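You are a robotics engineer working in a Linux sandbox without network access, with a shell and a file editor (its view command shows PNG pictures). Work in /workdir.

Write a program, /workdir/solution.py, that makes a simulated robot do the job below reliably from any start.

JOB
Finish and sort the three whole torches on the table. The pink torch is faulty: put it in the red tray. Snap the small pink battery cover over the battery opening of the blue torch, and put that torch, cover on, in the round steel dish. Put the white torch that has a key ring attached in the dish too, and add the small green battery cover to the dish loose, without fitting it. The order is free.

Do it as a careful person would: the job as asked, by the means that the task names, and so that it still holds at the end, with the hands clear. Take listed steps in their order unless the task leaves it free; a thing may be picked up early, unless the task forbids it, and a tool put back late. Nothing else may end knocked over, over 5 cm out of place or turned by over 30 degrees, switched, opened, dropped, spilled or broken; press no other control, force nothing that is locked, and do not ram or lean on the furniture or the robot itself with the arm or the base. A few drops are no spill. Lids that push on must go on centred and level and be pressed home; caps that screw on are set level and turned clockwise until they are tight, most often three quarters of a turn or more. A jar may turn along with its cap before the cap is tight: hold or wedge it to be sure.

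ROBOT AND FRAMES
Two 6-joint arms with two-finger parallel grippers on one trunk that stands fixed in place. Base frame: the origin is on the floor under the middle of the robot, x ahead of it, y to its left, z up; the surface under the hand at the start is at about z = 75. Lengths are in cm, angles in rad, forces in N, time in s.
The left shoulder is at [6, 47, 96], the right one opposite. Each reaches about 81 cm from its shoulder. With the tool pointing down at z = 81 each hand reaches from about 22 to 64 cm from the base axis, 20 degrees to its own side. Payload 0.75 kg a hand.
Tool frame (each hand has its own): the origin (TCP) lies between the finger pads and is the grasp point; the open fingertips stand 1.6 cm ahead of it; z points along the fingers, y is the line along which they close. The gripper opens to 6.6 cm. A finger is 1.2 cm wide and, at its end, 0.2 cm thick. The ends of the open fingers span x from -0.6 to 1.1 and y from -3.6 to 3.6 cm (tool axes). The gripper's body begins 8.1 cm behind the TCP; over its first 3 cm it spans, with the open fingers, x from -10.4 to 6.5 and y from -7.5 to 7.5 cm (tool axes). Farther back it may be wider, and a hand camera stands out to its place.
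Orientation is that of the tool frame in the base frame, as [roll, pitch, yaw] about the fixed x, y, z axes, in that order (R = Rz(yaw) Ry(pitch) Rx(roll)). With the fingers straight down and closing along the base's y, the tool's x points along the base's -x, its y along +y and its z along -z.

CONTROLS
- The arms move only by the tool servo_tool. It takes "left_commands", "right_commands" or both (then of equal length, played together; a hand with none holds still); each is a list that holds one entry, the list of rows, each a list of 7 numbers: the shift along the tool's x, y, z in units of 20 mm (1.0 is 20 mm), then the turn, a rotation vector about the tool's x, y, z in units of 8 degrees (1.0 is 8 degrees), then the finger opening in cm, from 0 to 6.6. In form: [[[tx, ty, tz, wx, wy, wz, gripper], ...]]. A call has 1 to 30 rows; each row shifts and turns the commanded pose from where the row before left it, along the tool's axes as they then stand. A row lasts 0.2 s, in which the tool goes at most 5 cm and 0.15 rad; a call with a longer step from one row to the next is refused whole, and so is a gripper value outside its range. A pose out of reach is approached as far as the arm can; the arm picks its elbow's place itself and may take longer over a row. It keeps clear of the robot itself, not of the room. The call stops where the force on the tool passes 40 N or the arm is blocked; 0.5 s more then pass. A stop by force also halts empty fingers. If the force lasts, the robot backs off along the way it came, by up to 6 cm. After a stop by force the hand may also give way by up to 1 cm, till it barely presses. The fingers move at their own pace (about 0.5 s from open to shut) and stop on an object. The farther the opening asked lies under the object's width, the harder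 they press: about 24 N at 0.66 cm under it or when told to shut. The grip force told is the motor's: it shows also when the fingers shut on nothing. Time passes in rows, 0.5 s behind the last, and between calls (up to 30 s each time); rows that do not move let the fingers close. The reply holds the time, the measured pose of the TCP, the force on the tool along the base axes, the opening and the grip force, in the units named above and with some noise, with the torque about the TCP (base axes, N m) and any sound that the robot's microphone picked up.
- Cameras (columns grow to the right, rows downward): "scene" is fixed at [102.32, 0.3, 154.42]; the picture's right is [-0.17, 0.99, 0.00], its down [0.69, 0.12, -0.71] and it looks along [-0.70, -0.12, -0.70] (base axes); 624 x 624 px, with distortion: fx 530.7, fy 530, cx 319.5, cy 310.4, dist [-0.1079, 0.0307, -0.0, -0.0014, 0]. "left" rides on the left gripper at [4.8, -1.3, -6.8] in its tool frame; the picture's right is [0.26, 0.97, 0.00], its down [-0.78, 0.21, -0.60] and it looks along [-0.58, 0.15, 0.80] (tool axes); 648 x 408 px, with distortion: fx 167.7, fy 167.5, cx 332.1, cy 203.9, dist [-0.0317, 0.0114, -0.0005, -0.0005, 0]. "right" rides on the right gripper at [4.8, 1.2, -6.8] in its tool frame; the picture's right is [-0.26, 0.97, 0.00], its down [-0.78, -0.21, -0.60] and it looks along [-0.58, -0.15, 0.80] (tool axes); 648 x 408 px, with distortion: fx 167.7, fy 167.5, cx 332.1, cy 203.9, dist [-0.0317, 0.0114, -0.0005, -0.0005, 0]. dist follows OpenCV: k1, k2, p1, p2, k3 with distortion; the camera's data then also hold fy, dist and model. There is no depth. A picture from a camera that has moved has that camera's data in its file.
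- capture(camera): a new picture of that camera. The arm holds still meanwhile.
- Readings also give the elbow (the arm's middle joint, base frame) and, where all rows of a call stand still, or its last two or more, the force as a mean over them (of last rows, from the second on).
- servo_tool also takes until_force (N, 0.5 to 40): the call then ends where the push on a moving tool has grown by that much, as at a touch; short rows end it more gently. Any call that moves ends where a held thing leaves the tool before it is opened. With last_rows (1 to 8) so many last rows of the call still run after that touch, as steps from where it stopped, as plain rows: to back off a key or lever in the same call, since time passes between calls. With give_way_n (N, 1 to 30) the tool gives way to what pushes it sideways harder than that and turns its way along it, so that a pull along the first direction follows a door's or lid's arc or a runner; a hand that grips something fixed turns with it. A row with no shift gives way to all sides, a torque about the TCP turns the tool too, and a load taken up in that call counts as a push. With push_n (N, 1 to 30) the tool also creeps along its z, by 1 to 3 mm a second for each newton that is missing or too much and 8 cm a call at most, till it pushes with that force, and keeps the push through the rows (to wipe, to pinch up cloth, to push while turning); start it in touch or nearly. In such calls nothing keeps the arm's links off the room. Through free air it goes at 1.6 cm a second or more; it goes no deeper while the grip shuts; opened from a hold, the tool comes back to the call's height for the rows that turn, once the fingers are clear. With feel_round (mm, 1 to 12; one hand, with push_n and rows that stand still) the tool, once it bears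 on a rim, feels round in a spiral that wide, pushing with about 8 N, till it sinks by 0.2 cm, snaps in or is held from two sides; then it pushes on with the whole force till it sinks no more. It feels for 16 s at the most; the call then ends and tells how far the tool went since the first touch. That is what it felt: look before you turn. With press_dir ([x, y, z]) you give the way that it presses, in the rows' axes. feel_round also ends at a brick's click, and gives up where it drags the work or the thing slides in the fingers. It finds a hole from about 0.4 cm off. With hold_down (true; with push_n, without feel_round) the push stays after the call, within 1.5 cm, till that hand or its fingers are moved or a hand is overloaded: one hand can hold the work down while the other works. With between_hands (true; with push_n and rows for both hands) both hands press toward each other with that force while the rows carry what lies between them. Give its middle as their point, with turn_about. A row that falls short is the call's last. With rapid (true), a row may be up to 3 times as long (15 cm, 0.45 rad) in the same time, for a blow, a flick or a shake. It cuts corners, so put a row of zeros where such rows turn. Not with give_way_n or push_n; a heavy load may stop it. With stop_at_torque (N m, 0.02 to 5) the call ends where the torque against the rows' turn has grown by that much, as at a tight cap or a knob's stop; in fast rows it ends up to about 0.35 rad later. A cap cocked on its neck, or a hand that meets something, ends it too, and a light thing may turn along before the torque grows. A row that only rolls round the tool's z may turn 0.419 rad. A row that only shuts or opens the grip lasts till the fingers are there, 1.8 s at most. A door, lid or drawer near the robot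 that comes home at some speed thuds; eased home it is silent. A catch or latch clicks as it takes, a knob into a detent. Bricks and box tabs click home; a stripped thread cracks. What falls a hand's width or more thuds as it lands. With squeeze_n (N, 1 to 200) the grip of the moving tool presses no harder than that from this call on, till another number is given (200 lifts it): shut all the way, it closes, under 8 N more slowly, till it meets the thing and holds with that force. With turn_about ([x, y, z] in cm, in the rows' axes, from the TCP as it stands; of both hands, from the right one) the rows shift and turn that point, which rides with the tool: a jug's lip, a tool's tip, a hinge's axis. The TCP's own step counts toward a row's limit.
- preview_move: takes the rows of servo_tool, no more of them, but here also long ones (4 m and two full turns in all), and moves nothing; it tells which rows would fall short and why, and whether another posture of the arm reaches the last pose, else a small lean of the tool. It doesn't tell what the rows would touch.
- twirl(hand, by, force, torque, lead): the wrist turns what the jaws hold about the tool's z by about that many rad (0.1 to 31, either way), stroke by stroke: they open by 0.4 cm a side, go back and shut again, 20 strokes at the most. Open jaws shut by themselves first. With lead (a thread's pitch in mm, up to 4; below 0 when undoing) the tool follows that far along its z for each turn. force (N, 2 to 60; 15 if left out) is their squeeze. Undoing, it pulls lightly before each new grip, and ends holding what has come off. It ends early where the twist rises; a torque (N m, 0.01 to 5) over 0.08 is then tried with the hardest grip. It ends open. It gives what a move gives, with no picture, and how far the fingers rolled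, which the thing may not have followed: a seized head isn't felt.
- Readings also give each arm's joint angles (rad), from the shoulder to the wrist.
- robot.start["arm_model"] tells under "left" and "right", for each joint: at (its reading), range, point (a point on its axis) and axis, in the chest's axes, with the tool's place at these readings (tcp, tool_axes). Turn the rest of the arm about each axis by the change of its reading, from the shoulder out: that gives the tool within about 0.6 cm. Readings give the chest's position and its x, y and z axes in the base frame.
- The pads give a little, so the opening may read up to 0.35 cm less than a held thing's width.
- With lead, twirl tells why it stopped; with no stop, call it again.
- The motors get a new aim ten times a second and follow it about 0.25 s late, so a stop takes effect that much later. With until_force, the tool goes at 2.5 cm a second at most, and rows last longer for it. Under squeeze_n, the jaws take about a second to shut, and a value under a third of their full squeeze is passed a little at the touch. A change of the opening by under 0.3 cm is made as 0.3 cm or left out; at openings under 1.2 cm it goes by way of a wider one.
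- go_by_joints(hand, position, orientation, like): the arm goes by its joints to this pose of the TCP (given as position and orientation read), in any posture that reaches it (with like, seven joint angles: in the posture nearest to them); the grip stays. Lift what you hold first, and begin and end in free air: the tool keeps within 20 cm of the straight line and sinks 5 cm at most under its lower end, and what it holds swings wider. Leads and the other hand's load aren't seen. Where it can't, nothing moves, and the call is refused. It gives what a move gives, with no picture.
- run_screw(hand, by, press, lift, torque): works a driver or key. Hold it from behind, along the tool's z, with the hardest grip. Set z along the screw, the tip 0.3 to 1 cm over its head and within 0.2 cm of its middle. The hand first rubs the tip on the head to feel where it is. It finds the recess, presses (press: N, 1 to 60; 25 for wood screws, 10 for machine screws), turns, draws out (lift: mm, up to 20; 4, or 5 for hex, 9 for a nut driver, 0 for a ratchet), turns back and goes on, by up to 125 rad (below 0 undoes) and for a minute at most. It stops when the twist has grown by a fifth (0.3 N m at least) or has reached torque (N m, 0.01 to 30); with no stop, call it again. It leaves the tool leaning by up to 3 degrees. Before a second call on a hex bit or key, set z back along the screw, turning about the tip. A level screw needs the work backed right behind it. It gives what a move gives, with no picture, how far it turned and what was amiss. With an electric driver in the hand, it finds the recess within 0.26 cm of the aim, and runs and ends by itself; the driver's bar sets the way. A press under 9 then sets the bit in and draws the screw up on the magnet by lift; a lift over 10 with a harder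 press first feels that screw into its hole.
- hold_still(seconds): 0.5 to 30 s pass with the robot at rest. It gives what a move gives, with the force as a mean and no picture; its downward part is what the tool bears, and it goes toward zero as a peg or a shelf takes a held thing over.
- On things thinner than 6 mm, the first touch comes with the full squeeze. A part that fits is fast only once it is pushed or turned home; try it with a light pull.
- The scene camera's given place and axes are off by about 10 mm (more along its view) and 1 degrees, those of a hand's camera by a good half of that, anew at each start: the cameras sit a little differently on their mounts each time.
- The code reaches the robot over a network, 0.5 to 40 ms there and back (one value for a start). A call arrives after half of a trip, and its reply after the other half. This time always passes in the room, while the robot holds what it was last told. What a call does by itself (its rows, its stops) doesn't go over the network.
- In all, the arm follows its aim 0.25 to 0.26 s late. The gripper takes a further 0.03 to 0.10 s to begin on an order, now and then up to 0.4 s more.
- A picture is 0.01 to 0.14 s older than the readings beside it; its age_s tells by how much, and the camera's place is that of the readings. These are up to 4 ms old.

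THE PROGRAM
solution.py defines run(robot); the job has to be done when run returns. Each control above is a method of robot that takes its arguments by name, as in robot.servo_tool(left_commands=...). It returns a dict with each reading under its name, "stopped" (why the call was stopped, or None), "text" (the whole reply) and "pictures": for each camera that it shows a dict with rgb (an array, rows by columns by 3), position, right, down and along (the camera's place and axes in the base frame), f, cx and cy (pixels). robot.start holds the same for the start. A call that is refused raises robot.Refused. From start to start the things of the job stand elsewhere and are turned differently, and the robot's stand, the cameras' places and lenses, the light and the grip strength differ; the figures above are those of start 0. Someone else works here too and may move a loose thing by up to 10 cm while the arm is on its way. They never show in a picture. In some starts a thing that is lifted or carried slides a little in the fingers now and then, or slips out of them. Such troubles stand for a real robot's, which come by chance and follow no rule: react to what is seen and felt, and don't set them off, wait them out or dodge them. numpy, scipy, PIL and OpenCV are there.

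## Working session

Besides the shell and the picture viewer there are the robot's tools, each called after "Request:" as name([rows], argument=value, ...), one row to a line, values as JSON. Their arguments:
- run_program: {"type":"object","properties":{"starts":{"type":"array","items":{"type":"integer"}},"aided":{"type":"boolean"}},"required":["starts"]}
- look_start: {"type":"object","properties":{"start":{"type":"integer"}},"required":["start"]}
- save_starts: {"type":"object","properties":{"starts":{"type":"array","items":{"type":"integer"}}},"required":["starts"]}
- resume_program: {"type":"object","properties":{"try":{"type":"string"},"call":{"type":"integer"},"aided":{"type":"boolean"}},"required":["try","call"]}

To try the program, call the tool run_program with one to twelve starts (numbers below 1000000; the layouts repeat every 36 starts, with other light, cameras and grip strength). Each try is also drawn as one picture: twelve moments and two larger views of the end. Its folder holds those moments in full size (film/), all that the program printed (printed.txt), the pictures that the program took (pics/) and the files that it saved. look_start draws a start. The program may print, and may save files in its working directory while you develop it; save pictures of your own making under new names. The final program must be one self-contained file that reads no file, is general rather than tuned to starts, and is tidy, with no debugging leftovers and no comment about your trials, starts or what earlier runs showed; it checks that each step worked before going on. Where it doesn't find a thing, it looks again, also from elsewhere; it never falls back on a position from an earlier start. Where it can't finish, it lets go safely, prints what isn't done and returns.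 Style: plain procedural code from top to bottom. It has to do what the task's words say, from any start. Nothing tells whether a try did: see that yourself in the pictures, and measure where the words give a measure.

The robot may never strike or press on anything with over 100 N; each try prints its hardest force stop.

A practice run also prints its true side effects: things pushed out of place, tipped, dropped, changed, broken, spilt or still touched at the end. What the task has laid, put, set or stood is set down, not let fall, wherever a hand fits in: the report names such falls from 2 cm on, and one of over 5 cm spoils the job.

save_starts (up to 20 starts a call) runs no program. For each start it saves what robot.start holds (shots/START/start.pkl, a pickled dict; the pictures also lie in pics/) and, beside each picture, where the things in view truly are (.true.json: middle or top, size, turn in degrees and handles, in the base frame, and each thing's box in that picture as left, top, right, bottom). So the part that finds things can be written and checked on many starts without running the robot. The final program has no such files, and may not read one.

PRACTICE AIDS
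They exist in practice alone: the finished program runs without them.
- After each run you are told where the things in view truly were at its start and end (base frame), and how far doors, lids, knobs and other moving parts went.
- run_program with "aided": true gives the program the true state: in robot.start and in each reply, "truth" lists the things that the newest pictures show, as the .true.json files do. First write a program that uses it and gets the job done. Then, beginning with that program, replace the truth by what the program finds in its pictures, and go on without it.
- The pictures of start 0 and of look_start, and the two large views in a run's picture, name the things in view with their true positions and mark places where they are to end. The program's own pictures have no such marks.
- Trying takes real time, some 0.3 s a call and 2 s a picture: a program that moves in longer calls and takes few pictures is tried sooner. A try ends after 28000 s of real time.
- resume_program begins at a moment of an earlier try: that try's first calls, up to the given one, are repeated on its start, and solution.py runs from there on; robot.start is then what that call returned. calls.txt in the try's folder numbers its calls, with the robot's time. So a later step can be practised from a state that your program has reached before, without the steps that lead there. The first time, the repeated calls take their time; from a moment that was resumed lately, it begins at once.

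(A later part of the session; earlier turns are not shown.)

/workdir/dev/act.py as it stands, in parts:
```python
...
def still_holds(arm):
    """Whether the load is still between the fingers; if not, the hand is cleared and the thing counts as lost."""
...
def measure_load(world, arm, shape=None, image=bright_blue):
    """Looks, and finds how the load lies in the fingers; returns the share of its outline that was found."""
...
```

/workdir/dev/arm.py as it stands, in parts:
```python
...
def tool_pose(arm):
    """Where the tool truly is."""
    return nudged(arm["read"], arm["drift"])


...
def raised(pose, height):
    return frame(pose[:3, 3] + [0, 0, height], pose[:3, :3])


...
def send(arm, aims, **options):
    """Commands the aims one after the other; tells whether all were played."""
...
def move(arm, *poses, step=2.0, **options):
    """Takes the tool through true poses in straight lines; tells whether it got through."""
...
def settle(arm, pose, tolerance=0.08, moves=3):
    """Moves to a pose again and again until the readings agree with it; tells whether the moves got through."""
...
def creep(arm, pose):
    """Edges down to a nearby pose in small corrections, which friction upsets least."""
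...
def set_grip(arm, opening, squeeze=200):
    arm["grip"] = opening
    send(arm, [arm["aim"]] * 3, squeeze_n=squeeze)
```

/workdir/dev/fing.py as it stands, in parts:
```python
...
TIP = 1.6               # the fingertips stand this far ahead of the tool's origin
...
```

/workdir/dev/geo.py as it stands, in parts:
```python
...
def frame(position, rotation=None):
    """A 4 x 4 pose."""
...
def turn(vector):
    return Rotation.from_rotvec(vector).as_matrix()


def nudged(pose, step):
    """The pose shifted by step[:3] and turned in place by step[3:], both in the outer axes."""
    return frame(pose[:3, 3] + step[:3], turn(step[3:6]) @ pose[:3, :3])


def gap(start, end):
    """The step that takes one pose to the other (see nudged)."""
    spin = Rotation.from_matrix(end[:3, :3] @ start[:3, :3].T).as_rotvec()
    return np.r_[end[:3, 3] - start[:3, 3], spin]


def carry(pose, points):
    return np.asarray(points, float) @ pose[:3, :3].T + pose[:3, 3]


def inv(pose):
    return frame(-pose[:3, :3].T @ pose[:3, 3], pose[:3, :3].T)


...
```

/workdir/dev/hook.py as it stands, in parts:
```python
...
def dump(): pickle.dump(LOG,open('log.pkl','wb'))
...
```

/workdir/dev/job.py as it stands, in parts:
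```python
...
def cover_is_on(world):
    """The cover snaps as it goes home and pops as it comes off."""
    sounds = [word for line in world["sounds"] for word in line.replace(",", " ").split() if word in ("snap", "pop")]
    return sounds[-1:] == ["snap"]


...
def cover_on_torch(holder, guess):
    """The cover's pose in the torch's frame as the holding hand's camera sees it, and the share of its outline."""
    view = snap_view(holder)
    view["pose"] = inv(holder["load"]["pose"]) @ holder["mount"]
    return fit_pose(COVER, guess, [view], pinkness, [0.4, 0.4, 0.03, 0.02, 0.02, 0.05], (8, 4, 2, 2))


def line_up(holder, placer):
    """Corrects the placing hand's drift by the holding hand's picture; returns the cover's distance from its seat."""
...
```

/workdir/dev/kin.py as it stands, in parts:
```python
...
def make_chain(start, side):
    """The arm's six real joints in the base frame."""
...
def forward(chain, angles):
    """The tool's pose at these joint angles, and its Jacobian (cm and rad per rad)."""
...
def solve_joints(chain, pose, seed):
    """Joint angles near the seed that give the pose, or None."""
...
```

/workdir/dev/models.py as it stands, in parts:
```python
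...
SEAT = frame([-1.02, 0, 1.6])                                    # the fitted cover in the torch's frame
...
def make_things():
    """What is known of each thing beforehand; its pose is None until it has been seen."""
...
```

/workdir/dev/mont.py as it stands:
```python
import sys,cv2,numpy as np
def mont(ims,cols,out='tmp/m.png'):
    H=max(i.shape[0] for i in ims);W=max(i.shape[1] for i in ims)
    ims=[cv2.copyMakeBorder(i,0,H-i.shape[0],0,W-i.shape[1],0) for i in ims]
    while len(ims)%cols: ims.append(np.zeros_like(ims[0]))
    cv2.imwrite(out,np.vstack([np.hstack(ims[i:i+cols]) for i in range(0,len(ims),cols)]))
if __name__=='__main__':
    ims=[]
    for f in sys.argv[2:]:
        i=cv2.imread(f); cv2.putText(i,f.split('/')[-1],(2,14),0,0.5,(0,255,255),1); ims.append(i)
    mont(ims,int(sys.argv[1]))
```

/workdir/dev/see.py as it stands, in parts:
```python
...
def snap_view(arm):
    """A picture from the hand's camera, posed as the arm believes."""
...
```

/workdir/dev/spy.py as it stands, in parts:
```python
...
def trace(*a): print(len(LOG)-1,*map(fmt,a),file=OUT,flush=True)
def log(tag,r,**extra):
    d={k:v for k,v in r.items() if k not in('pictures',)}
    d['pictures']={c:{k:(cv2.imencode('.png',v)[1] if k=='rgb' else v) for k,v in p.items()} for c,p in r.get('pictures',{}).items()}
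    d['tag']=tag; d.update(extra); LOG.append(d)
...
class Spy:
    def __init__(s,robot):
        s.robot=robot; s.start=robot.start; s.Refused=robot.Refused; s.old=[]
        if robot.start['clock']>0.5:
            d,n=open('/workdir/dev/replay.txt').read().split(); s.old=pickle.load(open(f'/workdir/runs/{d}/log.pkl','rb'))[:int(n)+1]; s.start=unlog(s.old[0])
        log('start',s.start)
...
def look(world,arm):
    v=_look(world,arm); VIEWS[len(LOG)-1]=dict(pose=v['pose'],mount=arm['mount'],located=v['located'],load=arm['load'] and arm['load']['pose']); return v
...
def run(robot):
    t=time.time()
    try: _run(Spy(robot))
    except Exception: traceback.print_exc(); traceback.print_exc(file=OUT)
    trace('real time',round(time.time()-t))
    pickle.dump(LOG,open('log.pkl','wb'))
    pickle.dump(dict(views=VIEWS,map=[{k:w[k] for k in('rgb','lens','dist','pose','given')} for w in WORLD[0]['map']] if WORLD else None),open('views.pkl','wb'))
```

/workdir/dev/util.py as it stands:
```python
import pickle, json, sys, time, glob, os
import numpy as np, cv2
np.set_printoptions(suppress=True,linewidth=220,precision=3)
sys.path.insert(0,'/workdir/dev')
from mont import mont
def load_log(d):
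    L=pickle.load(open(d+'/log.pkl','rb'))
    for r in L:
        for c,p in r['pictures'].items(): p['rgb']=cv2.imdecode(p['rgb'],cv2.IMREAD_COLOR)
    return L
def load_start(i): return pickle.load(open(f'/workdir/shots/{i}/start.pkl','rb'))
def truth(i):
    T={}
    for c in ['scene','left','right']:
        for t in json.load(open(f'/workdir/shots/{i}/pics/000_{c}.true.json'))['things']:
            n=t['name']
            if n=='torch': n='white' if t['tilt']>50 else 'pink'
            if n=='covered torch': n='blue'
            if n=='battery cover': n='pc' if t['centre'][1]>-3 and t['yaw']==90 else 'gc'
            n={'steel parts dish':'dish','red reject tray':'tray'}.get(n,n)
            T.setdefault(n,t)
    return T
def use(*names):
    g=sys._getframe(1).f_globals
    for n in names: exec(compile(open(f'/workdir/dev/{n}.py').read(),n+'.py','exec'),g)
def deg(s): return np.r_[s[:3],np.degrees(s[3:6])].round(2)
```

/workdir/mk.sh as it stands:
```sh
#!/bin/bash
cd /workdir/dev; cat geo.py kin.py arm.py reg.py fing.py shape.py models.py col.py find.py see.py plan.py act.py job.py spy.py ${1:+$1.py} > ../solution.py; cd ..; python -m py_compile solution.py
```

View /workdir/tmp/m.png

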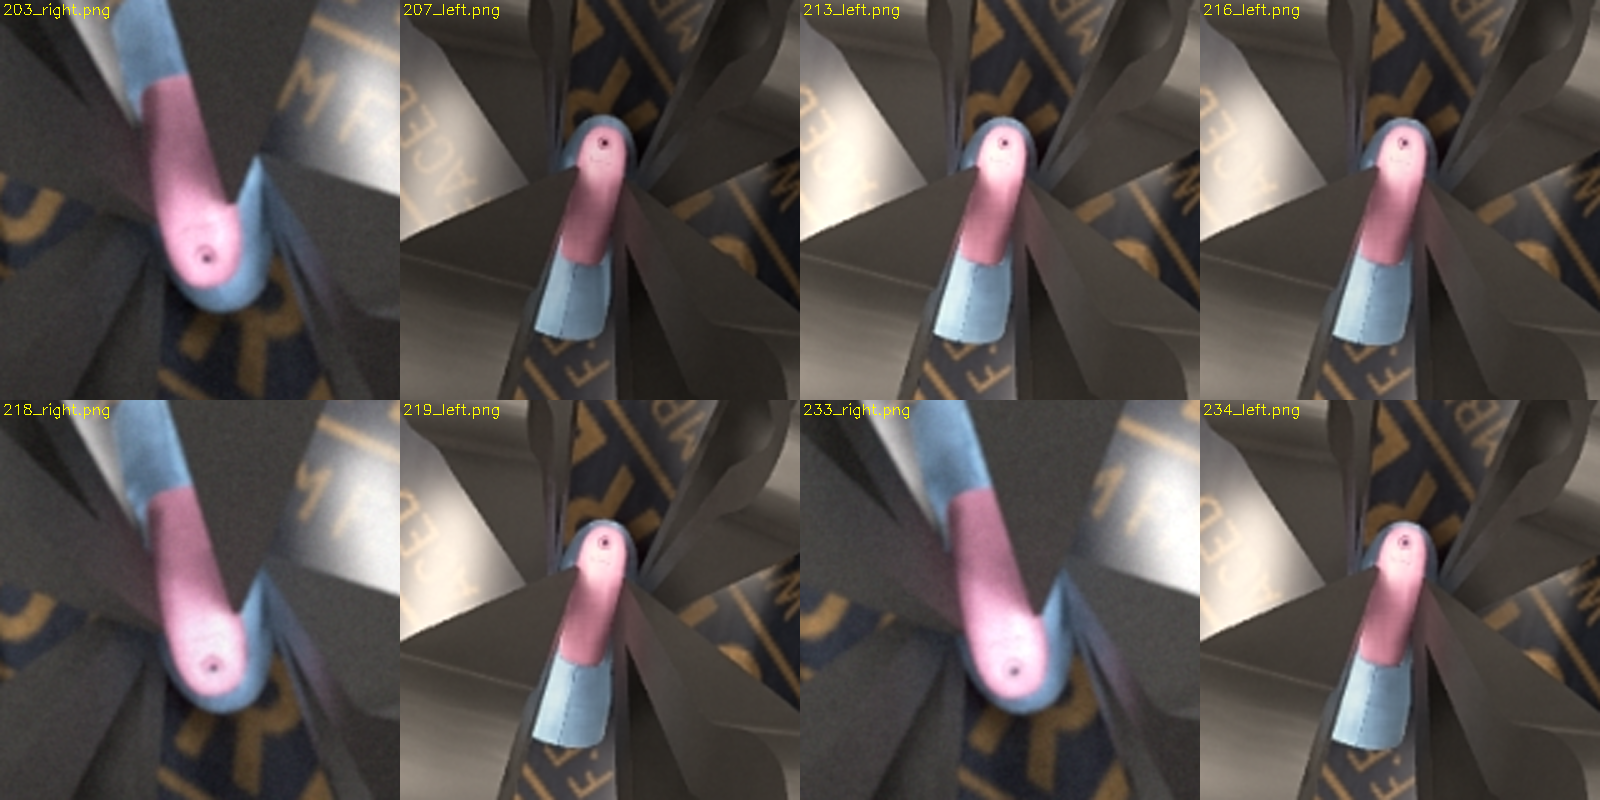

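```bash
cd /workdir; cat >> dev/spy.py <<'EOF'
class Done(Exception): pass
def save(world,name):
    rb=world['robot']; world['robot']=None
    for a in world['arms']: a['robot']=None
    w=dict(world,things={k:{f:t[f] for f in('pose','misses')} for k,t in world['things'].items()},arms=[dict(a,load=a['load'] and dict(a['load'],thing=a['load']['thing']['name'])) for a in world['arms']],map=[{k:w[k] for k in('rgb','lens','dist','pose','given')} for w in world['map']])
    pickle.dump(w,open(name+'.pkl','wb')); world['robot']=rb
    for a in world['arms']: a['robot']=rb
    trace('STATE',name)
def restore(robot,path):
    w=pickle.load(open('/workdir/runs/'+path+'.pkl','rb')); w['robot']=robot; T=make_things()
    for k,t in T.items(): t.update(w['things'][k])
    w['things']=T
    for a in w['arms']:
        a['robot']=robot
        if a['load']: a['load']['thing']=T[a['load']['thing']]
    WORLD.append(w); return w
EOF
sed -i "s/if robot.start\['clock'\]>0.5:/if robot.start['clock']>0.5 and 'FRESH' not in globals():/; s/    except Exception: traceback.print_exc(); traceback/    except Done: pass\n    except Exception: traceback.print_exc(); traceback/" dev/spy.py
cat > dev/x1.py <<'EOF'
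def press_cover(world, holder, placer):
    def above_seat(height):
        return holder["load"]["thing"]["pose"] @ frame([0, 0, height]) @ SEAT @ inv(placer["load"]["pose"])
    save(world,'s147')
    settle(placer, above_seat(1.2), 0.1, 2)
    if not still_holds(placer): return
    measure_load(world, placer, image=pinkness)
    line_up(holder, placer)
    for height in (0.6, 0.25, 0.15, 0.15):
        creep(placer, above_seat(height))
        off = line_up(holder, placer)
        if height < 0.3 and off < 0.1: break
    save(world,'s171')
    def rel(tag):
        seen,sh=cover_on_torch(holder,SEAT); trace(tag,placer["force"], gap(SEAT,seen),round(sh,2),placer['read'][:3,3],holder['read'][:3,3])
    send(placer,[raised(placer['aim'],-0.25),raised(placer['aim'],-0.5)]); rel('down')
    move(placer,tool_pose(placer)); rel('relax')
    set_grip(placer,1.7); rel('open')
    move(placer,raised(tool_pose(placer),1.2)); rel('up')
    set_grip(placer,0); look(world,placer)
    torch=holder["load"]["thing"]["pose"]
    R=tool_pose(placer)[:3,:3]
    top=carry(torch@SEAT,[0,0,0.38]); goal=frame(top-R@np.array([-0.5,0,TIP]),R)
    settle(placer,raised(goal,0.5)); look(world,placer); creep(placer,raised(goal,0.1)); rel('touch'); snap_view(placer)
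    start = placer["aim"]
    for depth in np.arange(0.3, 3.1, 0.3):
        through = send(placer, [raised(start, back - depth) for back in (0.2, 0.1, 0)]); rel('press')
        if cover_is_on(world): break
    raise Done
EOF
./mk.sh x1
```

```text
(no output)
```

Request:
resume_program(try="022_start0", call=171, aided=true)

```text
start 0: the program ran to its end; ended at 394 s after 36 calls; force stops 0; side effects: blue torch is still touched; blue torch/cap is still touched; picture: runs/024_start0/film.png
truly, at the start (base frame, cm): torch middle [47.0, 13.6, 76.5], turned 27.0 degrees; red reject tray middle [25.6, 23.2, 76.7], turned 152.0 degrees; covered torch middle [24.8, 6.5, 76.5], turned -31.0 degrees; steel parts dish middle [41.7, -13.1, 76.7], turned -73.0 degrees; battery cover middle [21.7, -24.2, 75.2], turned 134.0 degrees; torch middle [64.9, -22.9, 76.2], turned -69.0 degrees; battery cover middle [35.0, 10.0, 75.2], turned 90.0 degrees; index card middle [51.0, -57.0, 75.1], turned 90.0 degrees; microfibre cloth middle [29.8, -66.3, 75.3], its own corners [[40.6, -76.5, 75.3], [40.1, -56.1, 75.3], [19.5, -56.5, 75.3], [20.0, -76.9, 75.4]], 100% lying open; hair tie middle [66.7, -36.2, 81.1], turned 90.0 degrees; mating upper half middle [57.0, 13.8, 75.7], turned 41.0 degrees; tuck box lid middle [67.0, -37.0, 80.4], turned to -0.0 degrees (shut 0.0, open 150.0); sponge middle [64.5, -56.0, 76.6]; lower shell middle [58.5, 9.9, 75.7], turned 71.0 degrees; light module middle [58.4, 3.9, 75.7], turned -131.0 degrees; tuck box middle [66.7, -37.0, 77.7], turned 90.0 degrees
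truly, at the end (base frame, cm): torch middle [25.6, 23.6, 76.9], turned 132.0 degrees; red reject tray middle [25.6, 23.2, 76.7], turned 152.0 degrees; covered torch middle [26.0, -3.5, 76.5], turned 90.0 degrees; steel parts dish middle [41.8, -13.1, 76.7], turned -74.0 degrees; battery cover middle [41.9, -13.4, 75.6], turned 42.0 degrees; torch middle [40.9, -11.8, 76.8], turned -136.0 degrees; battery cover middle [26.0, -4.3, 78.4], turned 91.0 degrees; torch button middle [39.7, -11.5, 77.0], slid to -0.0 (shut 0.0, open 0.1); light module middle [58.1, -2.0, 75.5], turned -96.0 degrees; light module middle [58.4, 3.9, 75.7], turned -131.0 degrees; lower shell middle [58.5, 9.9, 75.7], turned 71.0 degrees; mating upper half middle [57.0, 13.8, 75.7], turned 41.0 degrees; light module middle [62.0, -5.9, 75.5], turned -80.0 degrees; light module middle [61.6, 2.3, 75.7], turned -106.0 degrees; light module middle [62.3, -0.5, 75.7], turned 59.0 degrees; mating upper half middle [63.0, 9.3, 75.7], turned -166.0 degrees
truly, parts that move: tuck box lid turns from 0 (shut) to 150 (open) degrees: -0 at the start, -0 to -0 on the way, -0 at the end; torch button slides from 0 (shut) to 1 (open) mm: -0 at the start, -0 to -0 on the way, -0 at the end
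```

```bash
cd /workdir; d=$(ls -d runs/* | tail -1); echo $d; sed -n '/STATE s171/,$p' $d/trace.txt | cut -c1-200
```

```text
runs/024_start0
171 STATE s171
173       T [('cov', 26.0, -3.5, 76.5, 90.0, 6), ('bat', 26.0, -4.3, 78.6, 91.0, 11)]
173 down [1.2 1.9 9.4] [-0.    0.03  0.02  0.3  -0.2   0.  ] 0.64 [25.83 -3.35 79.78] [27.31 -6.03 77.43]
175       T [('cov', 26.0, -3.5, 76.5, 90.0, 6), ('bat', 26.0, -4.3, 78.6, 91.0, 11)]
175 relax [ 4.5 -5.9  2.4] [ 0.01  0.01  0.01  0.3  -0.2   0.1 ] 0.6 [25.86 -3.35 79.78] [27.33 -6.05 77.43]
177       T [('cov', 26.0, -3.5, 76.5, 90.0, 6), ('bat', 26.0, -4.2, 78.5, 92.0, 6)]
177 open [ 2.9 -3.6  0.9] [ 0.11  0.03  0.01 -0.1  -0.9   1.4 ] 0.89 [25.87 -3.34 79.79] [27.33 -6.03 77.44]
179       T [('cov', 26.0, -3.5, 76.5, 90.0, 6), ('bat', 26.0, -4.2, 78.5, 92.0, 6)]
179 up [ 4.5 -7.8 -2.6] [ 0.11  0.02  0.02 -0.   -0.9   1.3 ] 0.98 [25.82 -3.28 80.76] [27.33 -6.03 77.44]
181       T [('cov', 26.0, -3.5, 76.5, 90.0, 6), ('bat', 26.0, -4.2, 78.5, 92.0, 6)]
185       T [('cov', 26.0, -3.5, 76.5, 90.0, 6), ('bat', 26.0, -4.2, 78.5, 92.0, 6)]
198       T [('cov', 26.0, -3.5, 76.5, 90.0, 6), ('bat', 26.0, -4.2, 78.5, 92.0, 6)]
198 touch [ 0.4 -2.7  3.7] [ 0.13 -0.    0.01  0.1   0.1   0.7 ] 0.49 [25.97 -3.6  80.26] [27.3  -6.01 77.43]
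199       T [('cov', 26.0, -3.5, 76.5, 90.0, 6), ('bat', 26.0, -4.1, 78.5, 92.0, 6)]
201       T [('cov', 26.0, -3.5, 76.5, 90.0, 6), ('bat', 26.0, -4.1, 78.5, 92.0, 6)]
201 press [-1.5  0.2  8. ] [0.13 0.02 0.01 0.1  0.1  1.9 ] 0.48 [25.97 -3.6  80.27] [27.3  -6.   77.43]
203       T [('cov', 26.0, -3.5, 76.5, 90.0, 6), ('bat', 26.0, -4.2, 78.5, 92.0, 6)]
203 press [-2.1  6.4 10.2] [ 0.13 -0.    0.    0.1   0.1   0.6 ] 0.48 [25.97 -3.61 80.27] [27.3  -6.   77.43]
205       T [('cov', 26.0, -3.5, 76.5, 90.0, 6), ('bat', 26.0, -4.2, 78.5, 92.0, 6)]
205 press [-3.4  8.3 13.6] [ 0.09 -0.    0.    0.1   0.1   1.3 ] 0.44 [25.99 -3.64 80.24] [27.31 -6.01 77.43]
206 !! heard: snap
207       T [('cov', 26.0, -3.5, 76.5, 90.0, 6), ('bat', 26.0, -4.3, 78.4, 91.0, 4)]
207 press [-3.   9.1 16.4] [ 0.06 -0.02 -0.01 -0.1  -0.1   1.  ] 0.47 [26.04 -3.69 80.12] [27.33 -6.03 77.42]
207 real time 85
```

```bash
cd /workdir; cat > dev/x2.py <<'EOF'
FRESH=1
def _run(robot):
    world=restore(robot,'024_start0/s171'); placer,holder=world['arms']
    Q=open('/workdir/dev/queue.txt').read().strip().split('\n'); open('/workdir/dev/queue.txt','w').write('\n'.join(Q[1:]))
    dx,dy,dyaw=map(float,Q[0].split()); trace('CASE',dx,dy,dyaw)
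    torch=holder["load"]["thing"]["pose"]; cur=[SEAT]
    def rel(tag):
        seen,sh=cover_on_torch(holder,cur[0]); cur[0]=seen; trace(tag,placer["force"], gap(SEAT,seen),round(sh,2),placer['read'][:3,3],holder['read'][:3,3]); return seen
    def above(h): return torch@frame([dx,dy,h])@SEAT@frame([0,0,0],turn([0,0,np.radians(dyaw)]))@inv(placer['load']['pose'])
    move(placer,above(0.7)); line_up(holder,placer)
    for h in(0.3,0.1):
        creep(placer,above(h)); line_up(holder,placer)
    cur[0]=frame([dx,dy,0])@SEAT
    send(placer,[raised(placer['aim'],-0.15),raised(placer['aim'],-0.3)]); rel('down')
    set_grip(placer,1.7)
    move(placer,raised(tool_pose(placer),1.2)); seen=rel('up')
    set_grip(placer,0)
    R=tool_pose(placer)[:3,:3]
    top=carry(torch@seen,[0,0,0.38]); goal=frame(top-R@np.array([-0.5,0,TIP]),R)
    settle(placer,raised(goal,0.5)); creep(placer,raised(goal,0.1)); rel('touch')
    J=forward(placer['chain'],placer['joints'])[1]
    soft=J.T@np.r_[0,0,-1,0,0,0]/np.array([1,1,1,.3,.3,.3]); step=J@soft; step/=-step[2]; trace('dir',step)
    start = placer["aim"]
    for depth in np.arange(0.5, 3.1, 0.5):
        through = send(placer, [nudged(start, step*(depth-back)) for back in (0.33, 0.17, 0)]); rel('press')
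        if cover_is_on(world): break
    move(placer,raised(tool_pose(placer),1.5)); rel('end')
EOF
printf "0.25 0 0\n-0.25 0 0\n0 0.2 0\n0 -0.2 0\n0 0 8\n" > dev/queue.txt; ./mk.sh x2
```

```text
(no output)
```

Request:
resume_program(try="022_start0", call=171, aided=true)

```text
start 0: the program ran to its end; ended at 373 s after 50 calls; force stops 0; side effects: blue torch is still touched; picture: runs/025_start0/film.png
truly, at the start (base frame, cm): torch middle [47.0, 13.6, 76.5], turned 27.0 degrees; red reject tray middle [25.6, 23.2, 76.7], turned 152.0 degrees; covered torch middle [24.8, 6.5, 76.5], turned -31.0 degrees; steel parts dish middle [41.7, -13.1, 76.7], turned -73.0 degrees; battery cover middle [21.7, -24.2, 75.2], turned 134.0 degrees; torch middle [64.9, -22.9, 76.2], turned -69.0 degrees; battery cover middle [35.0, 10.0, 75.2], turned 90.0 degrees; index card middle [51.0, -57.0, 75.1], turned 90.0 degrees; microfibre cloth middle [29.8, -66.3, 75.3], its own corners [[40.6, -76.5, 75.3], [40.1, -56.1, 75.3], [19.5, -56.5, 75.3], [20.0, -76.9, 75.4]], 100% lying open; hair tie middle [66.7, -36.2, 81.1], turned 90.0 degrees; mating upper half middle [57.0, 13.8, 75.7], turned 41.0 degrees; tuck box lid middle [67.0, -37.0, 80.4], turned to -0.0 degrees (shut 0.0, open 150.0); sponge middle [64.5, -56.0, 76.6]; lower shell middle [58.5, 9.9, 75.7], turned 71.0 degrees; light module middle [58.4, 3.9, 75.7], turned -131.0 degrees; tuck box middle [66.7, -37.0, 77.7], turned 90.0 degrees
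truly, at the end (base frame, cm): torch middle [25.6, 23.6, 76.9], turned 132.0 degrees; red reject tray middle [25.6, 23.2, 76.7], turned 152.0 degrees; covered torch middle [26.0, -3.5, 76.5], turned 90.0 degrees; steel parts dish middle [41.8, -13.1, 76.7], turned -74.0 degrees; battery cover middle [41.9, -13.4, 75.6], turned 42.0 degrees; torch middle [40.9, -11.8, 76.8], turned -136.0 degrees; battery cover middle [25.9, -4.1, 78.5], turned 91.0 degrees; torch button middle [39.7, -11.5, 77.0], slid to -0.0 (shut 0.0, open 0.1); light module middle [58.1, -2.0, 75.5], turned -96.0 degrees; light module middle [58.4, 3.9, 75.7], turned -131.0 degrees; lower shell middle [58.5, 9.9, 75.7], turned 71.0 degrees; light module middle [62.0, -5.9, 75.5], turned -80.0 degrees; mating upper half middle [57.0, 13.8, 75.7], turned 41.0 degrees; light module middle [62.3, -0.5, 75.7], turned 59.0 degrees; light module middle [61.6, 2.3, 75.7], turned -106.0 degrees; mating upper half middle [63.0, 9.3, 75.7], turned -166.0 degrees
truly, parts that move: tuck box lid turns from 0 (shut) to 150 (open) degrees: -0 at the start, -0 to -0 on the way, -0 at the end; torch button slides from 0 (shut) to 1 (open) mm: -0 at the start, -0 to -0 on the way, -0 at the end
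```

Request:
resume_program(try="022_start0", call=171, aided=true)

```text
start 0: the program ran to its end; ended at 384 s after 64 calls; force stops 0; side effects: blue torch is still touched; picture: runs/026_start0/film.png
truly, at the start (base frame, cm): torch middle [47.0, 13.6, 76.5], turned 27.0 degrees; red reject tray middle [25.6, 23.2, 76.7], turned 152.0 degrees; covered torch middle [24.8, 6.5, 76.5], turned -31.0 degrees; steel parts dish middle [41.7, -13.1, 76.7], turned -73.0 degrees; battery cover middle [21.7, -24.2, 75.2], turned 134.0 degrees; torch middle [64.9, -22.9, 76.2], turned -69.0 degrees; battery cover middle [35.0, 10.0, 75.2], turned 90.0 degrees; index card middle [51.0, -57.0, 75.1], turned 90.0 degrees; microfibre cloth middle [29.8, -66.3, 75.3], its own corners [[40.6, -76.5, 75.3], [40.1, -56.1, 75.3], [19.5, -56.5, 75.3], [20.0, -76.9, 75.4]], 100% lying open; hair tie middle [66.7, -36.2, 81.1], turned 90.0 degrees; mating upper half middle [57.0, 13.8, 75.7], turned 41.0 degrees; tuck box lid middle [67.0, -37.0, 80.4], turned to -0.0 degrees (shut 0.0, open 150.0); sponge middle [64.5, -56.0, 76.6]; lower shell middle [58.5, 9.9, 75.7], turned 71.0 degrees; light module middle [58.4, 3.9, 75.7], turned -131.0 degrees; tuck box middle [66.7, -37.0, 77.7], turned 90.0 degrees
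truly, at the end (base frame, cm): torch middle [25.6, 23.6, 76.9], turned 132.0 degrees; red reject tray middle [25.6, 23.2, 76.7], turned 152.0 degrees; covered torch middle [26.0, -3.5, 76.5], turned 90.0 degrees; steel parts dish middle [41.8, -13.1, 76.7], turned -74.0 degrees; battery cover middle [41.9, -13.4, 75.6], turned 42.0 degrees; torch middle [40.9, -11.8, 76.8], turned -136.0 degrees; battery cover middle [25.8, -4.3, 78.4], turned 92.0 degrees; torch button middle [39.7, -11.5, 77.0], slid to -0.0 (shut 0.0, open 0.1); light module middle [58.1, -2.0, 75.5], turned -96.0 degrees; light module middle [58.4, 3.9, 75.7], turned -131.0 degrees; lower shell middle [58.5, 9.9, 75.7], turned 71.0 degrees; light module middle [62.0, -5.9, 75.5], turned -80.0 degrees; mating upper half middle [57.0, 13.8, 75.7], turned 41.0 degrees; light module middle [62.3, -0.5, 75.7], turned 59.0 degrees; light module middle [61.6, 2.3, 75.7], turned -106.0 degrees; mating upper half middle [63.0, 9.3, 75.7], turned -166.0 degrees
truly, parts that move: tuck box lid turns from 0 (shut) to 150 (open) degrees: -0 at the start, -0 to -0 on the way, -0 at the end; torch button slides from 0 (shut) to 1 (open) mm: -0 at the start, -0 to -0 on the way, -0 at the end
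```

Request:
resume_program(try="022_start0", call=171, aided=true)

```text
start 0: the program ran to its end; ended at 381 s after 62 calls; force stops 0; side effects: blue torch is still touched; picture: runs/027_start0/film.png
truly, at the start (base frame, cm): torch middle [47.0, 13.6, 76.5], turned 27.0 degrees; red reject tray middle [25.6, 23.2, 76.7], turned 152.0 degrees; covered torch middle [24.8, 6.5, 76.5], turned -31.0 degrees; steel parts dish middle [41.7, -13.1, 76.7], turned -73.0 degrees; battery cover middle [21.7, -24.2, 75.2], turned 134.0 degrees; torch middle [64.9, -22.9, 76.2], turned -69.0 degrees; battery cover middle [35.0, 10.0, 75.2], turned 90.0 degrees; index card middle [51.0, -57.0, 75.1], turned 90.0 degrees; microfibre cloth middle [29.8, -66.3, 75.3], its own corners [[40.6, -76.5, 75.3], [40.1, -56.1, 75.3], [19.5, -56.5, 75.3], [20.0, -76.9, 75.4]], 100% lying open; hair tie middle [66.7, -36.2, 81.1], turned 90.0 degrees; mating upper half middle [57.0, 13.8, 75.7], turned 41.0 degrees; tuck box lid middle [67.0, -37.0, 80.4], turned to -0.0 degrees (shut 0.0, open 150.0); sponge middle [64.5, -56.0, 76.6]; lower shell middle [58.5, 9.9, 75.7], turned 71.0 degrees; light module middle [58.4, 3.9, 75.7], turned -131.0 degrees; tuck box middle [66.7, -37.0, 77.7], turned 90.0 degrees
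truly, at the end (base frame, cm): torch middle [25.6, 23.6, 76.9], turned 132.0 degrees; red reject tray middle [25.6, 23.2, 76.7], turned 152.0 degrees; covered torch middle [26.0, -3.5, 76.5], turned 90.0 degrees; steel parts dish middle [41.8, -13.1, 76.7], turned -74.0 degrees; battery cover middle [41.9, -13.4, 75.6], turned 42.0 degrees; torch middle [40.9, -11.8, 76.8], turned -136.0 degrees; battery cover middle [25.9, -4.2, 78.5], turned 92.0 degrees; torch button middle [39.7, -11.5, 77.0], slid to -0.0 (shut 0.0, open 0.1); light module middle [58.1, -2.0, 75.5], turned -96.0 degrees; light module middle [58.4, 3.9, 75.7], turned -131.0 degrees; lower shell middle [58.5, 9.9, 75.7], turned 71.0 degrees; light module middle [62.0, -5.9, 75.5], turned -80.0 degrees; mating upper half middle [57.0, 13.8, 75.7], turned 41.0 degrees; light module middle [62.3, -0.5, 75.7], turned 59.0 degrees; light module middle [61.6, 2.3, 75.7], turned -106.0 degrees; mating upper half middle [63.0, 9.3, 75.7], turned -166.0 degrees
truly, parts that move: tuck box lid turns from 0 (shut) to 150 (open) degrees: -0 at the start, -0 to -0 on the way, -0 at the end; torch button slides from 0 (shut) to 1 (open) mm: -0 at the start, -0 to -0 on the way, -0 at the end
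```

```bash
cd /workdir; for d in $(ls -d runs/* | tail -3); do echo $d; cat $d/trace.txt | grep -v "line up" | cut -c1-140; done
```

```text
runs/025_start0
0 CASE 0.25 0.0 0.0
2       T [('cov', 26.0, -3.5, 76.5, 90.0, 6), ('bat', 25.9, -3.7, 78.7, 92.0, 10)]
15       T [('cov', 26.0, -3.5, 76.5, 90.0, 6), ('bat', 26.0, -3.9, 78.8, 91.0, 10)]
18       T [('cov', 26.0, -3.5, 76.5, 90.0, 7), ('bat', 25.9, -4.1, 78.7, 92.0, 8)]
20       T [('cov', 26.0, -3.5, 76.5, 90.0, 7), ('bat', 25.9, -4.1, 78.6, 91.0, 8)]
20 down [-3.4  6.9  7.2] [ 0.11  0.05  0.04  0.3  -1.3  -0.1 ] 0.53 [25.76 -3.21 79.81] [27.27 -5.98 77.44]
23       T [('cov', 26.0, -3.5, 76.5, 90.0, 7), ('bat', 25.9, -4.2, 78.5, 91.0, 7)]
23 up [  4.4 -11.5  -2.7] [ 0.09  0.05  0.04  0.   -1.1   1.5 ] 0.83 [25.82 -3.34 80.89] [27.28 -5.98 77.45]
36       T [('cov', 26.0, -3.5, 76.5, 90.0, 7), ('bat', 26.0, -4.1, 78.5, 91.0, 7)]
36 touch [-5.1  9.5  4. ] [ 0.14 -0.01  0.05  0.2  -0.8   1.  ] 0.57 [25.74 -3.43 80.27] [27.28 -5.98 77.44]
36 dir [-0.28  0.53 -1.    1.4   0.7  -0.2 ]
38       T [('cov', 26.0, -3.5, 76.5, 90.0, 7), ('bat', 26.0, -4.1, 78.5, 91.0, 7)]
38 press [ 0.3 -2.5  7.9] [ 0.14 -0.02  0.06  0.4  -0.5   0.4 ] 0.57 [25.75 -3.43 80.27] [27.29 -5.99 77.44]
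40       T [('cov', 26.0, -3.5, 76.5, 90.0, 7), ('bat', 26.0, -4.1, 78.5, 91.0, 7)]
40 press [-4.6  9.6 10.8] [ 0.16 -0.01  0.06  0.5  -0.3   0.7 ] 0.58 [25.74 -3.41 80.24] [27.28 -5.98 77.44]
42       T [('cov', 26.0, -3.5, 76.5, 90.0, 7), ('bat', 25.9, -4.1, 78.5, 91.0, 7)]
42 press [-1.6  3.1 14.6] [ 0.15 -0.    0.07  0.6  -0.1   1.2 ] 0.57 [25.74 -3.42 80.22] [27.29 -6.   77.43]
44       T [('cov', 26.0, -3.5, 76.5, 90.0, 7), ('bat', 25.9, -4.1, 78.5, 91.0, 8)]
44 press [-2.9  4.3 14.9] [0.16 0.01 0.07 0.7  0.1  1.8 ] 0.46 [25.74 -3.4  80.19] [27.28 -6.   77.43]
46       T [('cov', 26.0, -3.5, 76.5, 90.0, 7), ('bat', 25.9, -4.1, 78.5, 91.0, 8)]
46 press [-1.3  3.3 15.4] [ 0.17 -0.01  0.07  0.7   0.1   0.7 ] 0.57 [25.74 -3.4  80.2 ] [27.28 -6.   77.43]
48       T [('cov', 26.0, -3.5, 76.5, 90.0, 7), ('bat', 25.9, -4.1, 78.5, 91.0, 8)]
48 press [-1.2  2.8 14.4] [0.15 0.01 0.08 0.8  0.3  1.7 ] 0.42 [25.74 -3.41 80.2 ] [27.28 -6.   77.43]
50       T [('cov', 26.0, -3.5, 76.5, 90.0, 7), ('bat', 25.9, -4.1, 78.5, 91.0, 7)]
50 end [  3.9 -11.1  -1. ] [ 0.14 -0.    0.08  0.8   0.4   0.4 ] 0.4 [26.09 -4.19 83.  ] [27.29 -5.98 77.44]
50 real time 32
runs/026_start0
0 CASE -0.25 0.0 0.0
2       T [('cov', 26.0, -3.5, 76.5, 90.0, 6), ('bat', 25.9, -4.3, 78.8, 92.0, 10)]
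15       T [('cov', 26.0, -3.5, 76.5, 90.0, 6), ('bat', 26.0, -4.4, 78.8, 91.0, 11)]
28       T [('cov', 26.0, -3.5, 76.5, 90.0, 6), ('bat', 26.0, -4.5, 78.5, 92.0, 11)]
30       T [('cov', 26.0, -3.5, 76.5, 90.0, 6), ('bat', 26.0, -4.5, 78.5, 92.0, 11)]
30 down [ 2.2 -4.3  5.3] [-0.22 -0.   -0.03  0.2   1.7   0.6 ] 0.71 [25.82 -3.58 79.67] [27.31 -6.   77.44]
33       T [('cov', 26.0, -3.5, 76.5, 90.0, 6), ('bat', 26.0, -4.5, 78.4, 91.0, 6)]
33 up [-1.9  0.1 -1.5] [-0.22 -0.   -0.03  0.2   1.    1.5 ] 0.78 [25.59 -3.7  81.14] [27.31 -6.   77.44]
50       T [('cov', 26.0, -3.5, 76.5, 90.0, 6), ('bat', 25.9, -4.5, 78.4, 91.0, 6)]
50 touch [-4.5  7.2  2.6] [-0.22  0.01 -0.03  0.1   0.8   1.8 ] 0.53 [25.78 -3.78 80.21] [27.3  -5.99 77.44]
50 dir [-0.28  0.53 -1.    1.4   0.7  -0.2 ]
52       T [('cov', 26.0, -3.5, 76.5, 90.0, 6), ('bat', 25.9, -4.5, 78.4, 92.0, 6)]
52 press [-3.5  7.   4.6] [-0.2   0.02 -0.04  0.    0.7   1.6 ] 0.53 [25.78 -3.74 80.16] [27.31 -5.99 77.44]
54       T [('cov', 26.0, -3.5, 76.5, 90.0, 6), ('bat', 25.9, -4.5, 78.4, 92.0, 6)]
54 press [-3.1  4.6  8.8] [-0.2   0.03 -0.04 -0.    0.6   2.2 ] 0.53 [25.78 -3.75 80.14] [27.31 -6.   77.44]
56       T [('cov', 26.0, -3.5, 76.5, 90.0, 6), ('bat', 25.9, -4.5, 78.4, 92.0, 6)]
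56 press [-1.5  7.3 11.8] [-0.2   0.02 -0.04 -0.1   0.4   1.7 ] 0.53 [25.8  -3.75 80.12] [27.3  -6.01 77.43]
58       T [('cov', 26.0, -3.5, 76.5, 90.0, 6), ('bat', 25.9, -4.5, 78.4, 92.0, 6)]
58 press [-3.4  8.8 13.4] [-0.21  0.04 -0.05 -0.1   0.4   2.8 ] 0.49 [25.79 -3.75 80.11] [27.31 -6.01 77.43]
60       T [('cov', 26.0, -3.5, 76.5, 90.0, 6), ('bat', 25.9, -4.5, 78.4, 92.0, 6)]
60 press [ 2.  -4.8 16. ] [-0.21  0.05 -0.05 -0.1   0.5   3.  ] 0.5 [25.8  -3.75 80.11] [27.31 -6.01 77.43]
62       T [('cov', 26.0, -3.5, 76.5, 90.0, 6), ('bat', 25.9, -4.5, 78.4, 92.0, 6)]
62 press [ 2.1 -3.7 17.3] [-0.2   0.05 -0.05 -0.1   0.5   2.8 ] 0.52 [25.79 -3.75 80.1 ] [27.31 -6.01 77.43]
64       T [('cov', 26.0, -3.5, 76.5, 90.0, 6), ('bat', 25.8, -4.3, 78.4, 92.0, 5)]
64 end [ 1.1 -6.6 -2.7] [-0.03  0.13 -0.05 -0.2   0.4   1.6 ] 0.43 [25.95 -4.1  82.14] [27.31 -5.99 77.44]
64 real time 33
runs/027_start0
0 CASE 0.0 0.2 0.0
2       T [('cov', 26.0, -3.5, 76.5, 90.0, 6), ('bat', 25.8, -4.1, 78.9, 92.0, 10)]
15       T [('cov', 26.0, -3.5, 76.5, 90.0, 6), ('bat', 25.8, -4.1, 78.8, 92.0, 11)]
28       T [('cov', 26.0, -3.5, 76.5, 90.0, 6), ('bat', 25.9, -4.3, 78.6, 92.0, 11)]
30       T [('cov', 26.0, -3.5, 76.5, 90.0, 6), ('bat', 25.9, -4.3, 78.6, 92.0, 11)]
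30 down [0.6 6.1 8.4] [-0.03  0.07  0.02  0.4  -0.3   0.8 ] 0.67 [25.78 -3.42 79.77] [27.31 -6.04 77.43]
33       T [('cov', 26.0, -3.5, 76.5, 90.0, 6), ('bat', 26.0, -4.2, 78.5, 92.0, 6)]
33 up [ 3.4 -6.  -0.4] [ 0.11  0.01  0.05  0.8  -0.9   1.4 ] 0.87 [25.7  -3.41 81.08] [27.31 -6.03 77.45]
48       T [('cov', 26.0, -3.5, 76.5, 90.0, 6), ('bat', 26.0, -4.2, 78.5, 92.0, 6)]
48 touch [-2.1  7.8  7.3] [ 0.07  0.02  0.05  0.8  -0.8   1.8 ] 0.53 [25.92 -3.49 80.27] [27.31 -6.02 77.44]
48 dir [-0.28  0.53 -1.    1.4   0.7  -0.2 ]
50       T [('cov', 26.0, -3.5, 76.5, 90.0, 6), ('bat', 25.9, -4.2, 78.5, 92.0, 6)]
50 press [-4.  10.8  9.3] [ 0.08  0.02  0.06  0.9  -0.7   1.5 ] 0.53 [25.91 -3.5  80.25] [27.31 -6.02 77.43]
52       T [('cov', 26.0, -3.5, 76.5, 90.0, 6), ('bat', 25.9, -4.3, 78.5, 92.0, 6)]
52 press [-0.3  3.4 12.6] [ 0.03  0.03  0.06  1.   -0.6   0.9 ] 0.53 [25.91 -3.55 80.23] [27.31 -6.03 77.43]
54       T [('cov', 26.0, -3.5, 76.5, 90.0, 6), ('bat', 25.9, -4.2, 78.5, 92.0, 6)]
54 press [-3.   5.1 13.6] [ 0.06  0.05  0.06  1.   -0.5   1.6 ] 0.53 [25.9  -3.53 80.22] [27.31 -6.02 77.43]
56       T [('cov', 26.0, -3.5, 76.5, 90.0, 6), ('bat', 25.9, -4.2, 78.5, 92.0, 6)]
56 press [-2.   8.4 14.6] [ 0.08  0.04  0.07  1.   -0.4   1.3 ] 0.53 [25.89 -3.51 80.21] [27.3  -6.02 77.43]
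58       T [('cov', 26.0, -3.5, 76.5, 90.0, 6), ('bat', 25.9, -4.2, 78.5, 92.0, 6)]
58 press [-2.4  7.1 14.2] [ 0.08  0.06  0.07  1.1  -0.3   2.1 ] 0.48 [25.89 -3.5  80.21] [27.3  -6.02 77.43]
60       T [('cov', 26.0, -3.5, 76.5, 90.0, 6), ('bat', 25.9, -4.2, 78.5, 92.0, 6)]
60 press [-0.9  7.1 14.3] [ 0.07  0.05  0.07  1.1  -0.3   2.  ] 0.49 [25.89 -3.5  80.21] [27.3  -6.02 77.43]
62       T [('cov', 26.0, -3.5, 76.5, 90.0, 6), ('bat', 25.9, -4.2, 78.5, 92.0, 6)]
62 end [ 4.4 -6.7 -2.4] [ 0.08  0.03  0.08  1.2  -0.1   1.9 ] 0.44 [26.4  -3.87 83.07] [27.3  -6.01 77.44]
62 real time 32
```

```bash
cd /workdir; python - <<'EOF'
import sys; sys.path.insert(0,'/workdir/dev')
from util import *
use('geo','kin','arm')
L=pickle.load(open('runs/022_start0/log.pkl','rb'))
ch=make_chain(L[0],'left'); print(ch['range'].T); print(ch['points']); print(ch['at'])
def rd(r,s): return frame(r[s+'_position'],Rotation.from_euler('xyz',r[s+'_orientation']).as_matrix())
s='left'; aim=rd(L[0],s)
for i,r in enumerate(L[1:330],1):
    if r['tag']!='servo_tool' or s+'_commands' not in r['args']: continue
    for row in r['args'][s+'_commands'][0]:
        aim=aim@frame(np.array(row[:3])*2,turn(np.array(row[3:6])*np.radians(8)))
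    if r['stopped']: aim=rd(r,s); continue
    q0=np.array(r[s+'_joint angles'])[ch['real']]
    if 171<i<180 or 230<i<240 or 263<i<273: print(i,q0,solve_joints(ch,aim,q0),r['left_force'])
print(L[179]['right_joint angles'])
EOF
```

```text
[[-3.054 -1.815  0.035 -3.054 -1.833 -3.054]
 [ 3.054  1.222  3.107  3.054  2.199  3.054]]
[[  6.    47.    91.21]
 [  6.    47.    96.01]
 [ 14.85  35.75 123.04]
 [ 27.2   20.03 123.8 ]
 [ 33.37  12.18 124.19]
 [ 33.3   12.27 113.71]]
[ 0.905  0.291  1.241 -0.     1.62   0.903]
172 [1.15  0.606 1.712 0.414 0.314 2.347] [1.153 0.625 1.71  0.432 0.311 2.336] [1.1, -1.4, 7.9]
173 [1.15  0.607 1.716 0.429 0.304 2.33 ] [1.153 0.635 1.71  0.444 0.303 2.323] [-0.2, 3.3, 12.4]
174 [1.148 0.611 1.716 0.443 0.3   2.314] [1.153 0.644 1.71  0.457 0.295 2.31 ] [-3.7, 10.9, 15.5]
175 [1.148 0.613 1.716 0.45  0.295 2.306] [1.153 0.653 1.71  0.47  0.287 2.296] [-5.5, 15.2, 19.4]
176 [1.148 0.613 1.716 0.459 0.29  2.297] [1.153 0.662 1.709 0.484 0.279 2.282] [-6.2, 16.3, 21.2]
177 [1.148 0.614 1.716 0.464 0.284 2.292] [1.153 0.672 1.708 0.499 0.271 2.267] [-4.5, 16.7, 22.7]
178 [1.147 0.616 1.714 0.485 0.278 2.271] [1.153 0.681 1.707 0.514 0.264 2.251] [-6.9, 19.3, 25.4]
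179 [1.147 0.62  1.712 0.492 0.271 2.264] [1.153 0.691 1.706 0.53  0.256 2.235] [-7.9, 21.0, 28.0]
231 [1.176 0.611 1.691 0.169 0.323 2.562] [1.189 0.655 1.678 0.188 0.289 2.559] [-4.3, 5.7, 5.3]
232 [1.178 0.614 1.691 0.178 0.311 2.553] [1.189 0.664 1.678 0.193 0.281 2.553] [-4.3, 7.4, 9.0]
233 [1.178 0.618 1.689 0.182 0.298 2.552] [1.189 0.673 1.678 0.199 0.272 2.547] [-1.5, 5.1, 11.5]
234 [1.178 0.62  1.688 0.183 0.298 2.55 ] [1.189 0.683 1.677 0.205 0.264 2.54 ] [-7.0, 15.7, 15.7]
235 [1.178 0.62  1.686 0.183 0.297 2.55 ] [1.189 0.692 1.676 0.212 0.256 2.533] [-5.5, 14.9, 15.9]
236 [1.178 0.62  1.686 0.183 0.297 2.55 ] [1.189 0.701 1.675 0.219 0.247 2.526] [-6.2, 13.6, 15.1]
237 [1.178 0.621 1.686 0.183 0.297 2.55 ] [1.189 0.711 1.674 0.226 0.239 2.519] [-5.5, 12.8, 15.2]
238 [1.178 0.621 1.684 0.183 0.297 2.55 ] [1.189 0.721 1.672 0.234 0.231 2.511] [-3.7, 11.4, 15.2]
239 [1.178 0.621 1.684 0.183 0.297 2.55 ] [1.189 0.73  1.671 0.243 0.223 2.502] [-4.6, 12.0, 14.3]
264 [1.185 0.6   1.738 0.164 0.234 2.545] [1.199 0.699 1.73  0.241 0.148 2.48 ] [-1.1, 2.1, 7.5]
265 [1.185 0.602 1.738 0.166 0.23  2.545] [1.199 0.709 1.729 0.255 0.14  2.466] [-2.6, 4.5, 9.4]
266 [1.185 0.602 1.738 0.166 0.23  2.545] [1.199 0.719 1.727 0.271 0.132 2.449] [-2.2, 4.6, 8.8]
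267 [1.185 0.602 1.737 0.166 0.23  2.545] [1.199 0.729 1.725 0.288 0.125 2.432] [-2.8, 4.3, 7.2]
268 [1.187 0.602 1.737 0.166 0.23  2.545] [1.199 0.739 1.723 0.307 0.117 2.413] [-1.5, 3.5, 7.7]
269 [1.187 0.604 1.737 0.166 0.229 2.545] [1.199 0.749 1.72  0.328 0.11  2.392] [-1.6, 3.0, 7.5]
270 [1.187 0.604 1.737 0.166 0.229 2.545] [1.199 0.76  1.718 0.353 0.102 2.367] [-1.7, 3.1, 7.4]
271 [1.187 0.604 1.737 0.166 0.229 2.545] [1.199 0.77  1.715 0.38  0.095 2.34 ] [-2.1, 2.9, 6.7]
272 [1.187 0.604 1.737 0.166 0.229 2.545] [1.199 0.78  1.712 0.412 0.088 2.307] [-2.6, 3.0, 7.2]
[0.948, 0.524, 0.0, 2.138, 2.072, 0.363, 0.618]
```

```bash
cd /workdir; python - <<'EOF'
import pickle
L=pickle.load(open('runs/022_start0/log.pkl','rb'))
print(L[270]['text']); print({k:v for k,v in L[270].items() if k not in('text','pictures','truth')})
import collections,re
c=collections.Counter(re.sub(r'[-\d.]+','#',l)[:150] for r in L for l in r['text'].split('\n'))
for k,v in c.most_common(): print(v,k)
EOF
```

```text
clock: 424.5
left_position: [25.68, -3.64, 79.69]
left_orientation: [-2.906, -0.531, -1.697]
left_force: [-1.7, 3.1, 7.4]
left_wrist_torque: [0.32, 0.16, -0.13]
left_opening: 1.08
left_grasp_force: 24.3
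left_joint angles: [1.187, 0.604, 0.0, 1.737, 0.166, 0.229, 2.545]
left_elbow: [14.19, 26.7, 117.28]
right_position: [27.38, -6.13, 77.39]
right_orientation: [3.105, -0.724, 1.497]
right_force: [-0.7, 0.0, 2.5]
right_wrist_torque: [0.09, -0.01, 0.01]
right_opening: 2.16
right_grasp_force: 24.0
right_joint angles: [0.953, 0.525, 0.0, 2.138, 2.084, 0.365, 0.607]
right_elbow: [17.7, -30.49, 119.03]
left joints allow a turn about the tool's z of: [0.0, -0.524]
chest position: [-0.01, 0.0, 96.01]
chest axes: [[1.0, 0.0, 0.0001], [0.0, 1.0, 0.0], [-0.0001, 0.0, 1.0]]
{'stopped': None, 'clock': 424.5, 'left_position': [25.68, -3.64, 79.69], 'left_orientation': [-2.906, -0.531, -1.697], 'left_force': [-1.7, 3.1, 7.4], 'left_wrist_torque': [0.32, 0.16, -0.13], 'left_opening': 1.08, 'left_grasp_force': 24.3, 'left_joint angles': [1.187, 0.604, 0.0, 1.737, 0.166, 0.229, 2.545], 'left_elbow': [14.19, 26.7, 117.28], 'right_position': [27.38, -6.13, 77.39], 'right_orientation': [3.105, -0.724, 1.497], 'right_force': [-0.7, 0.0, 2.5], 'right_wrist_torque': [0.09, -0.01, 0.01], 'right_opening': 2.16, 'right_grasp_force': 24.0, 'right_joint angles': [0.953, 0.525, 0.0, 2.138, 2.084, 0.365, 0.607], 'right_elbow': [17.7, -30.49, 119.03], "left joints allow a turn about the tool's z of": [0.0, -0.524], 'chest position': [-0.01, 0.0, 96.01], 'chest axes': [[1.0, 0.0, 0.0001], [0.0, 1.0, 0.0], [-0.0001, 0.0, 1.0]], 'tag': 'servo_tool', 'args': {'left_commands': [[[-0.032654065762493474, 0.012588573251486187, 0.05477444488692161, 0.0, 0.0, 0.0, 0.0], [-0.03516591697499434, 0.013556925040062576, 0.05898786372437942, 0.0, 0.0, 0.0, 0.0], [-0.032654065762493474, 0.012588573251486187, 0.05477444488692161, 0.0, 0.0, 0.0, 0.0]]]}}
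323 clock: #
323 left_position: [#, #, #]
323 left_orientation: [#, #, #]
323 left_force: [#, #, #]
323 left_wrist_torque: [#, #, #]
323 left_opening: #
323 left_grasp_force: #
323 left_joint angles: [#, #, #, #, #, #, #]
323 left_elbow: [#, #, #]
323 right_position: [#, #, #]
323 right_orientation: [#, #, #]
323 right_force: [#, #, #]
323 right_wrist_torque: [#, #, #]
323 right_opening: #
323 right_grasp_force: #
323 right_joint angles: [#, #, #, #, #, #, #]
323 right_elbow: [#, #, #]
323 chest position: [#, #, #]
323 chest axes: [[#, #, #], [#, #, #], [#, #, #]]
247 left joints allow a turn about the tool's z of: [#, #]
111 taken
80 stops so far: #, the hardest at # N
75 right joints allow a turn about the tool's z of: [#, #]
26 left_mean force: [#, #, #]
26 right_mean force: [#, #, #]
17 left hand out of reach, approached as far as the arm can: row # (row #: joint # at its end (# is at the shoulder); short by # cm and # rad)
6 stopped in row # (left hand): the force on the tool passed its limit at # N (the readings are from after the stop); the commanded pose is now the meas
3 left hand out of reach, approached as far as the arm can: row # (row #: the arm can't take that pose from this posture; short by # cm and # rad)
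1 stopped in row # (left hand): the force on the tool passed its limit at # N (the readings are from after the stop) (hand on the other arm); the comman
```

```bash
cd /workdir; ls runs/027_start0/film | tail -4; python - <<'EOF'
import cv2,glob
f=sorted(glob.glob('runs/027_start0/film/*'))
for x in f: print(x,cv2.imread(x).shape)
i=cv2.imread(f[8]); cv2.imwrite('tmp/m.png',cv2.resize(i[190:380,270:500],None,fx=5,fy=5,interpolation=cv2.INTER_CUBIC).astype('float32').__pow__(0.6).__mul__(255/255**0.6).astype('uint8'))
EOF
```

```text
08_372s.png
09_372s.png
10_381s.png
11_381s.png
runs/027_start0/film/00_335s.png (400, 640, 3)
runs/027_start0/film/01_335s.png (400, 640, 3)
runs/027_start0/film/02_353s.png (400, 640, 3)
runs/027_start0/film/03_353s.png (400, 640, 3)
runs/027_start0/film/04_353s.png (400, 640, 3)
runs/027_start0/film/05_353s.png (400, 640, 3)
runs/027_start0/film/06_372s.png (400, 640, 3)
runs/027_start0/film/07_372s.png (400, 640, 3)
runs/027_start0/film/08_372s.png (400, 640, 3)
runs/027_start0/film/09_372s.png (400, 640, 3)
runs/027_start0/film/10_381s.png (400, 640, 3)
runs/027_start0/film/11_381s.png (400, 640, 3)
```

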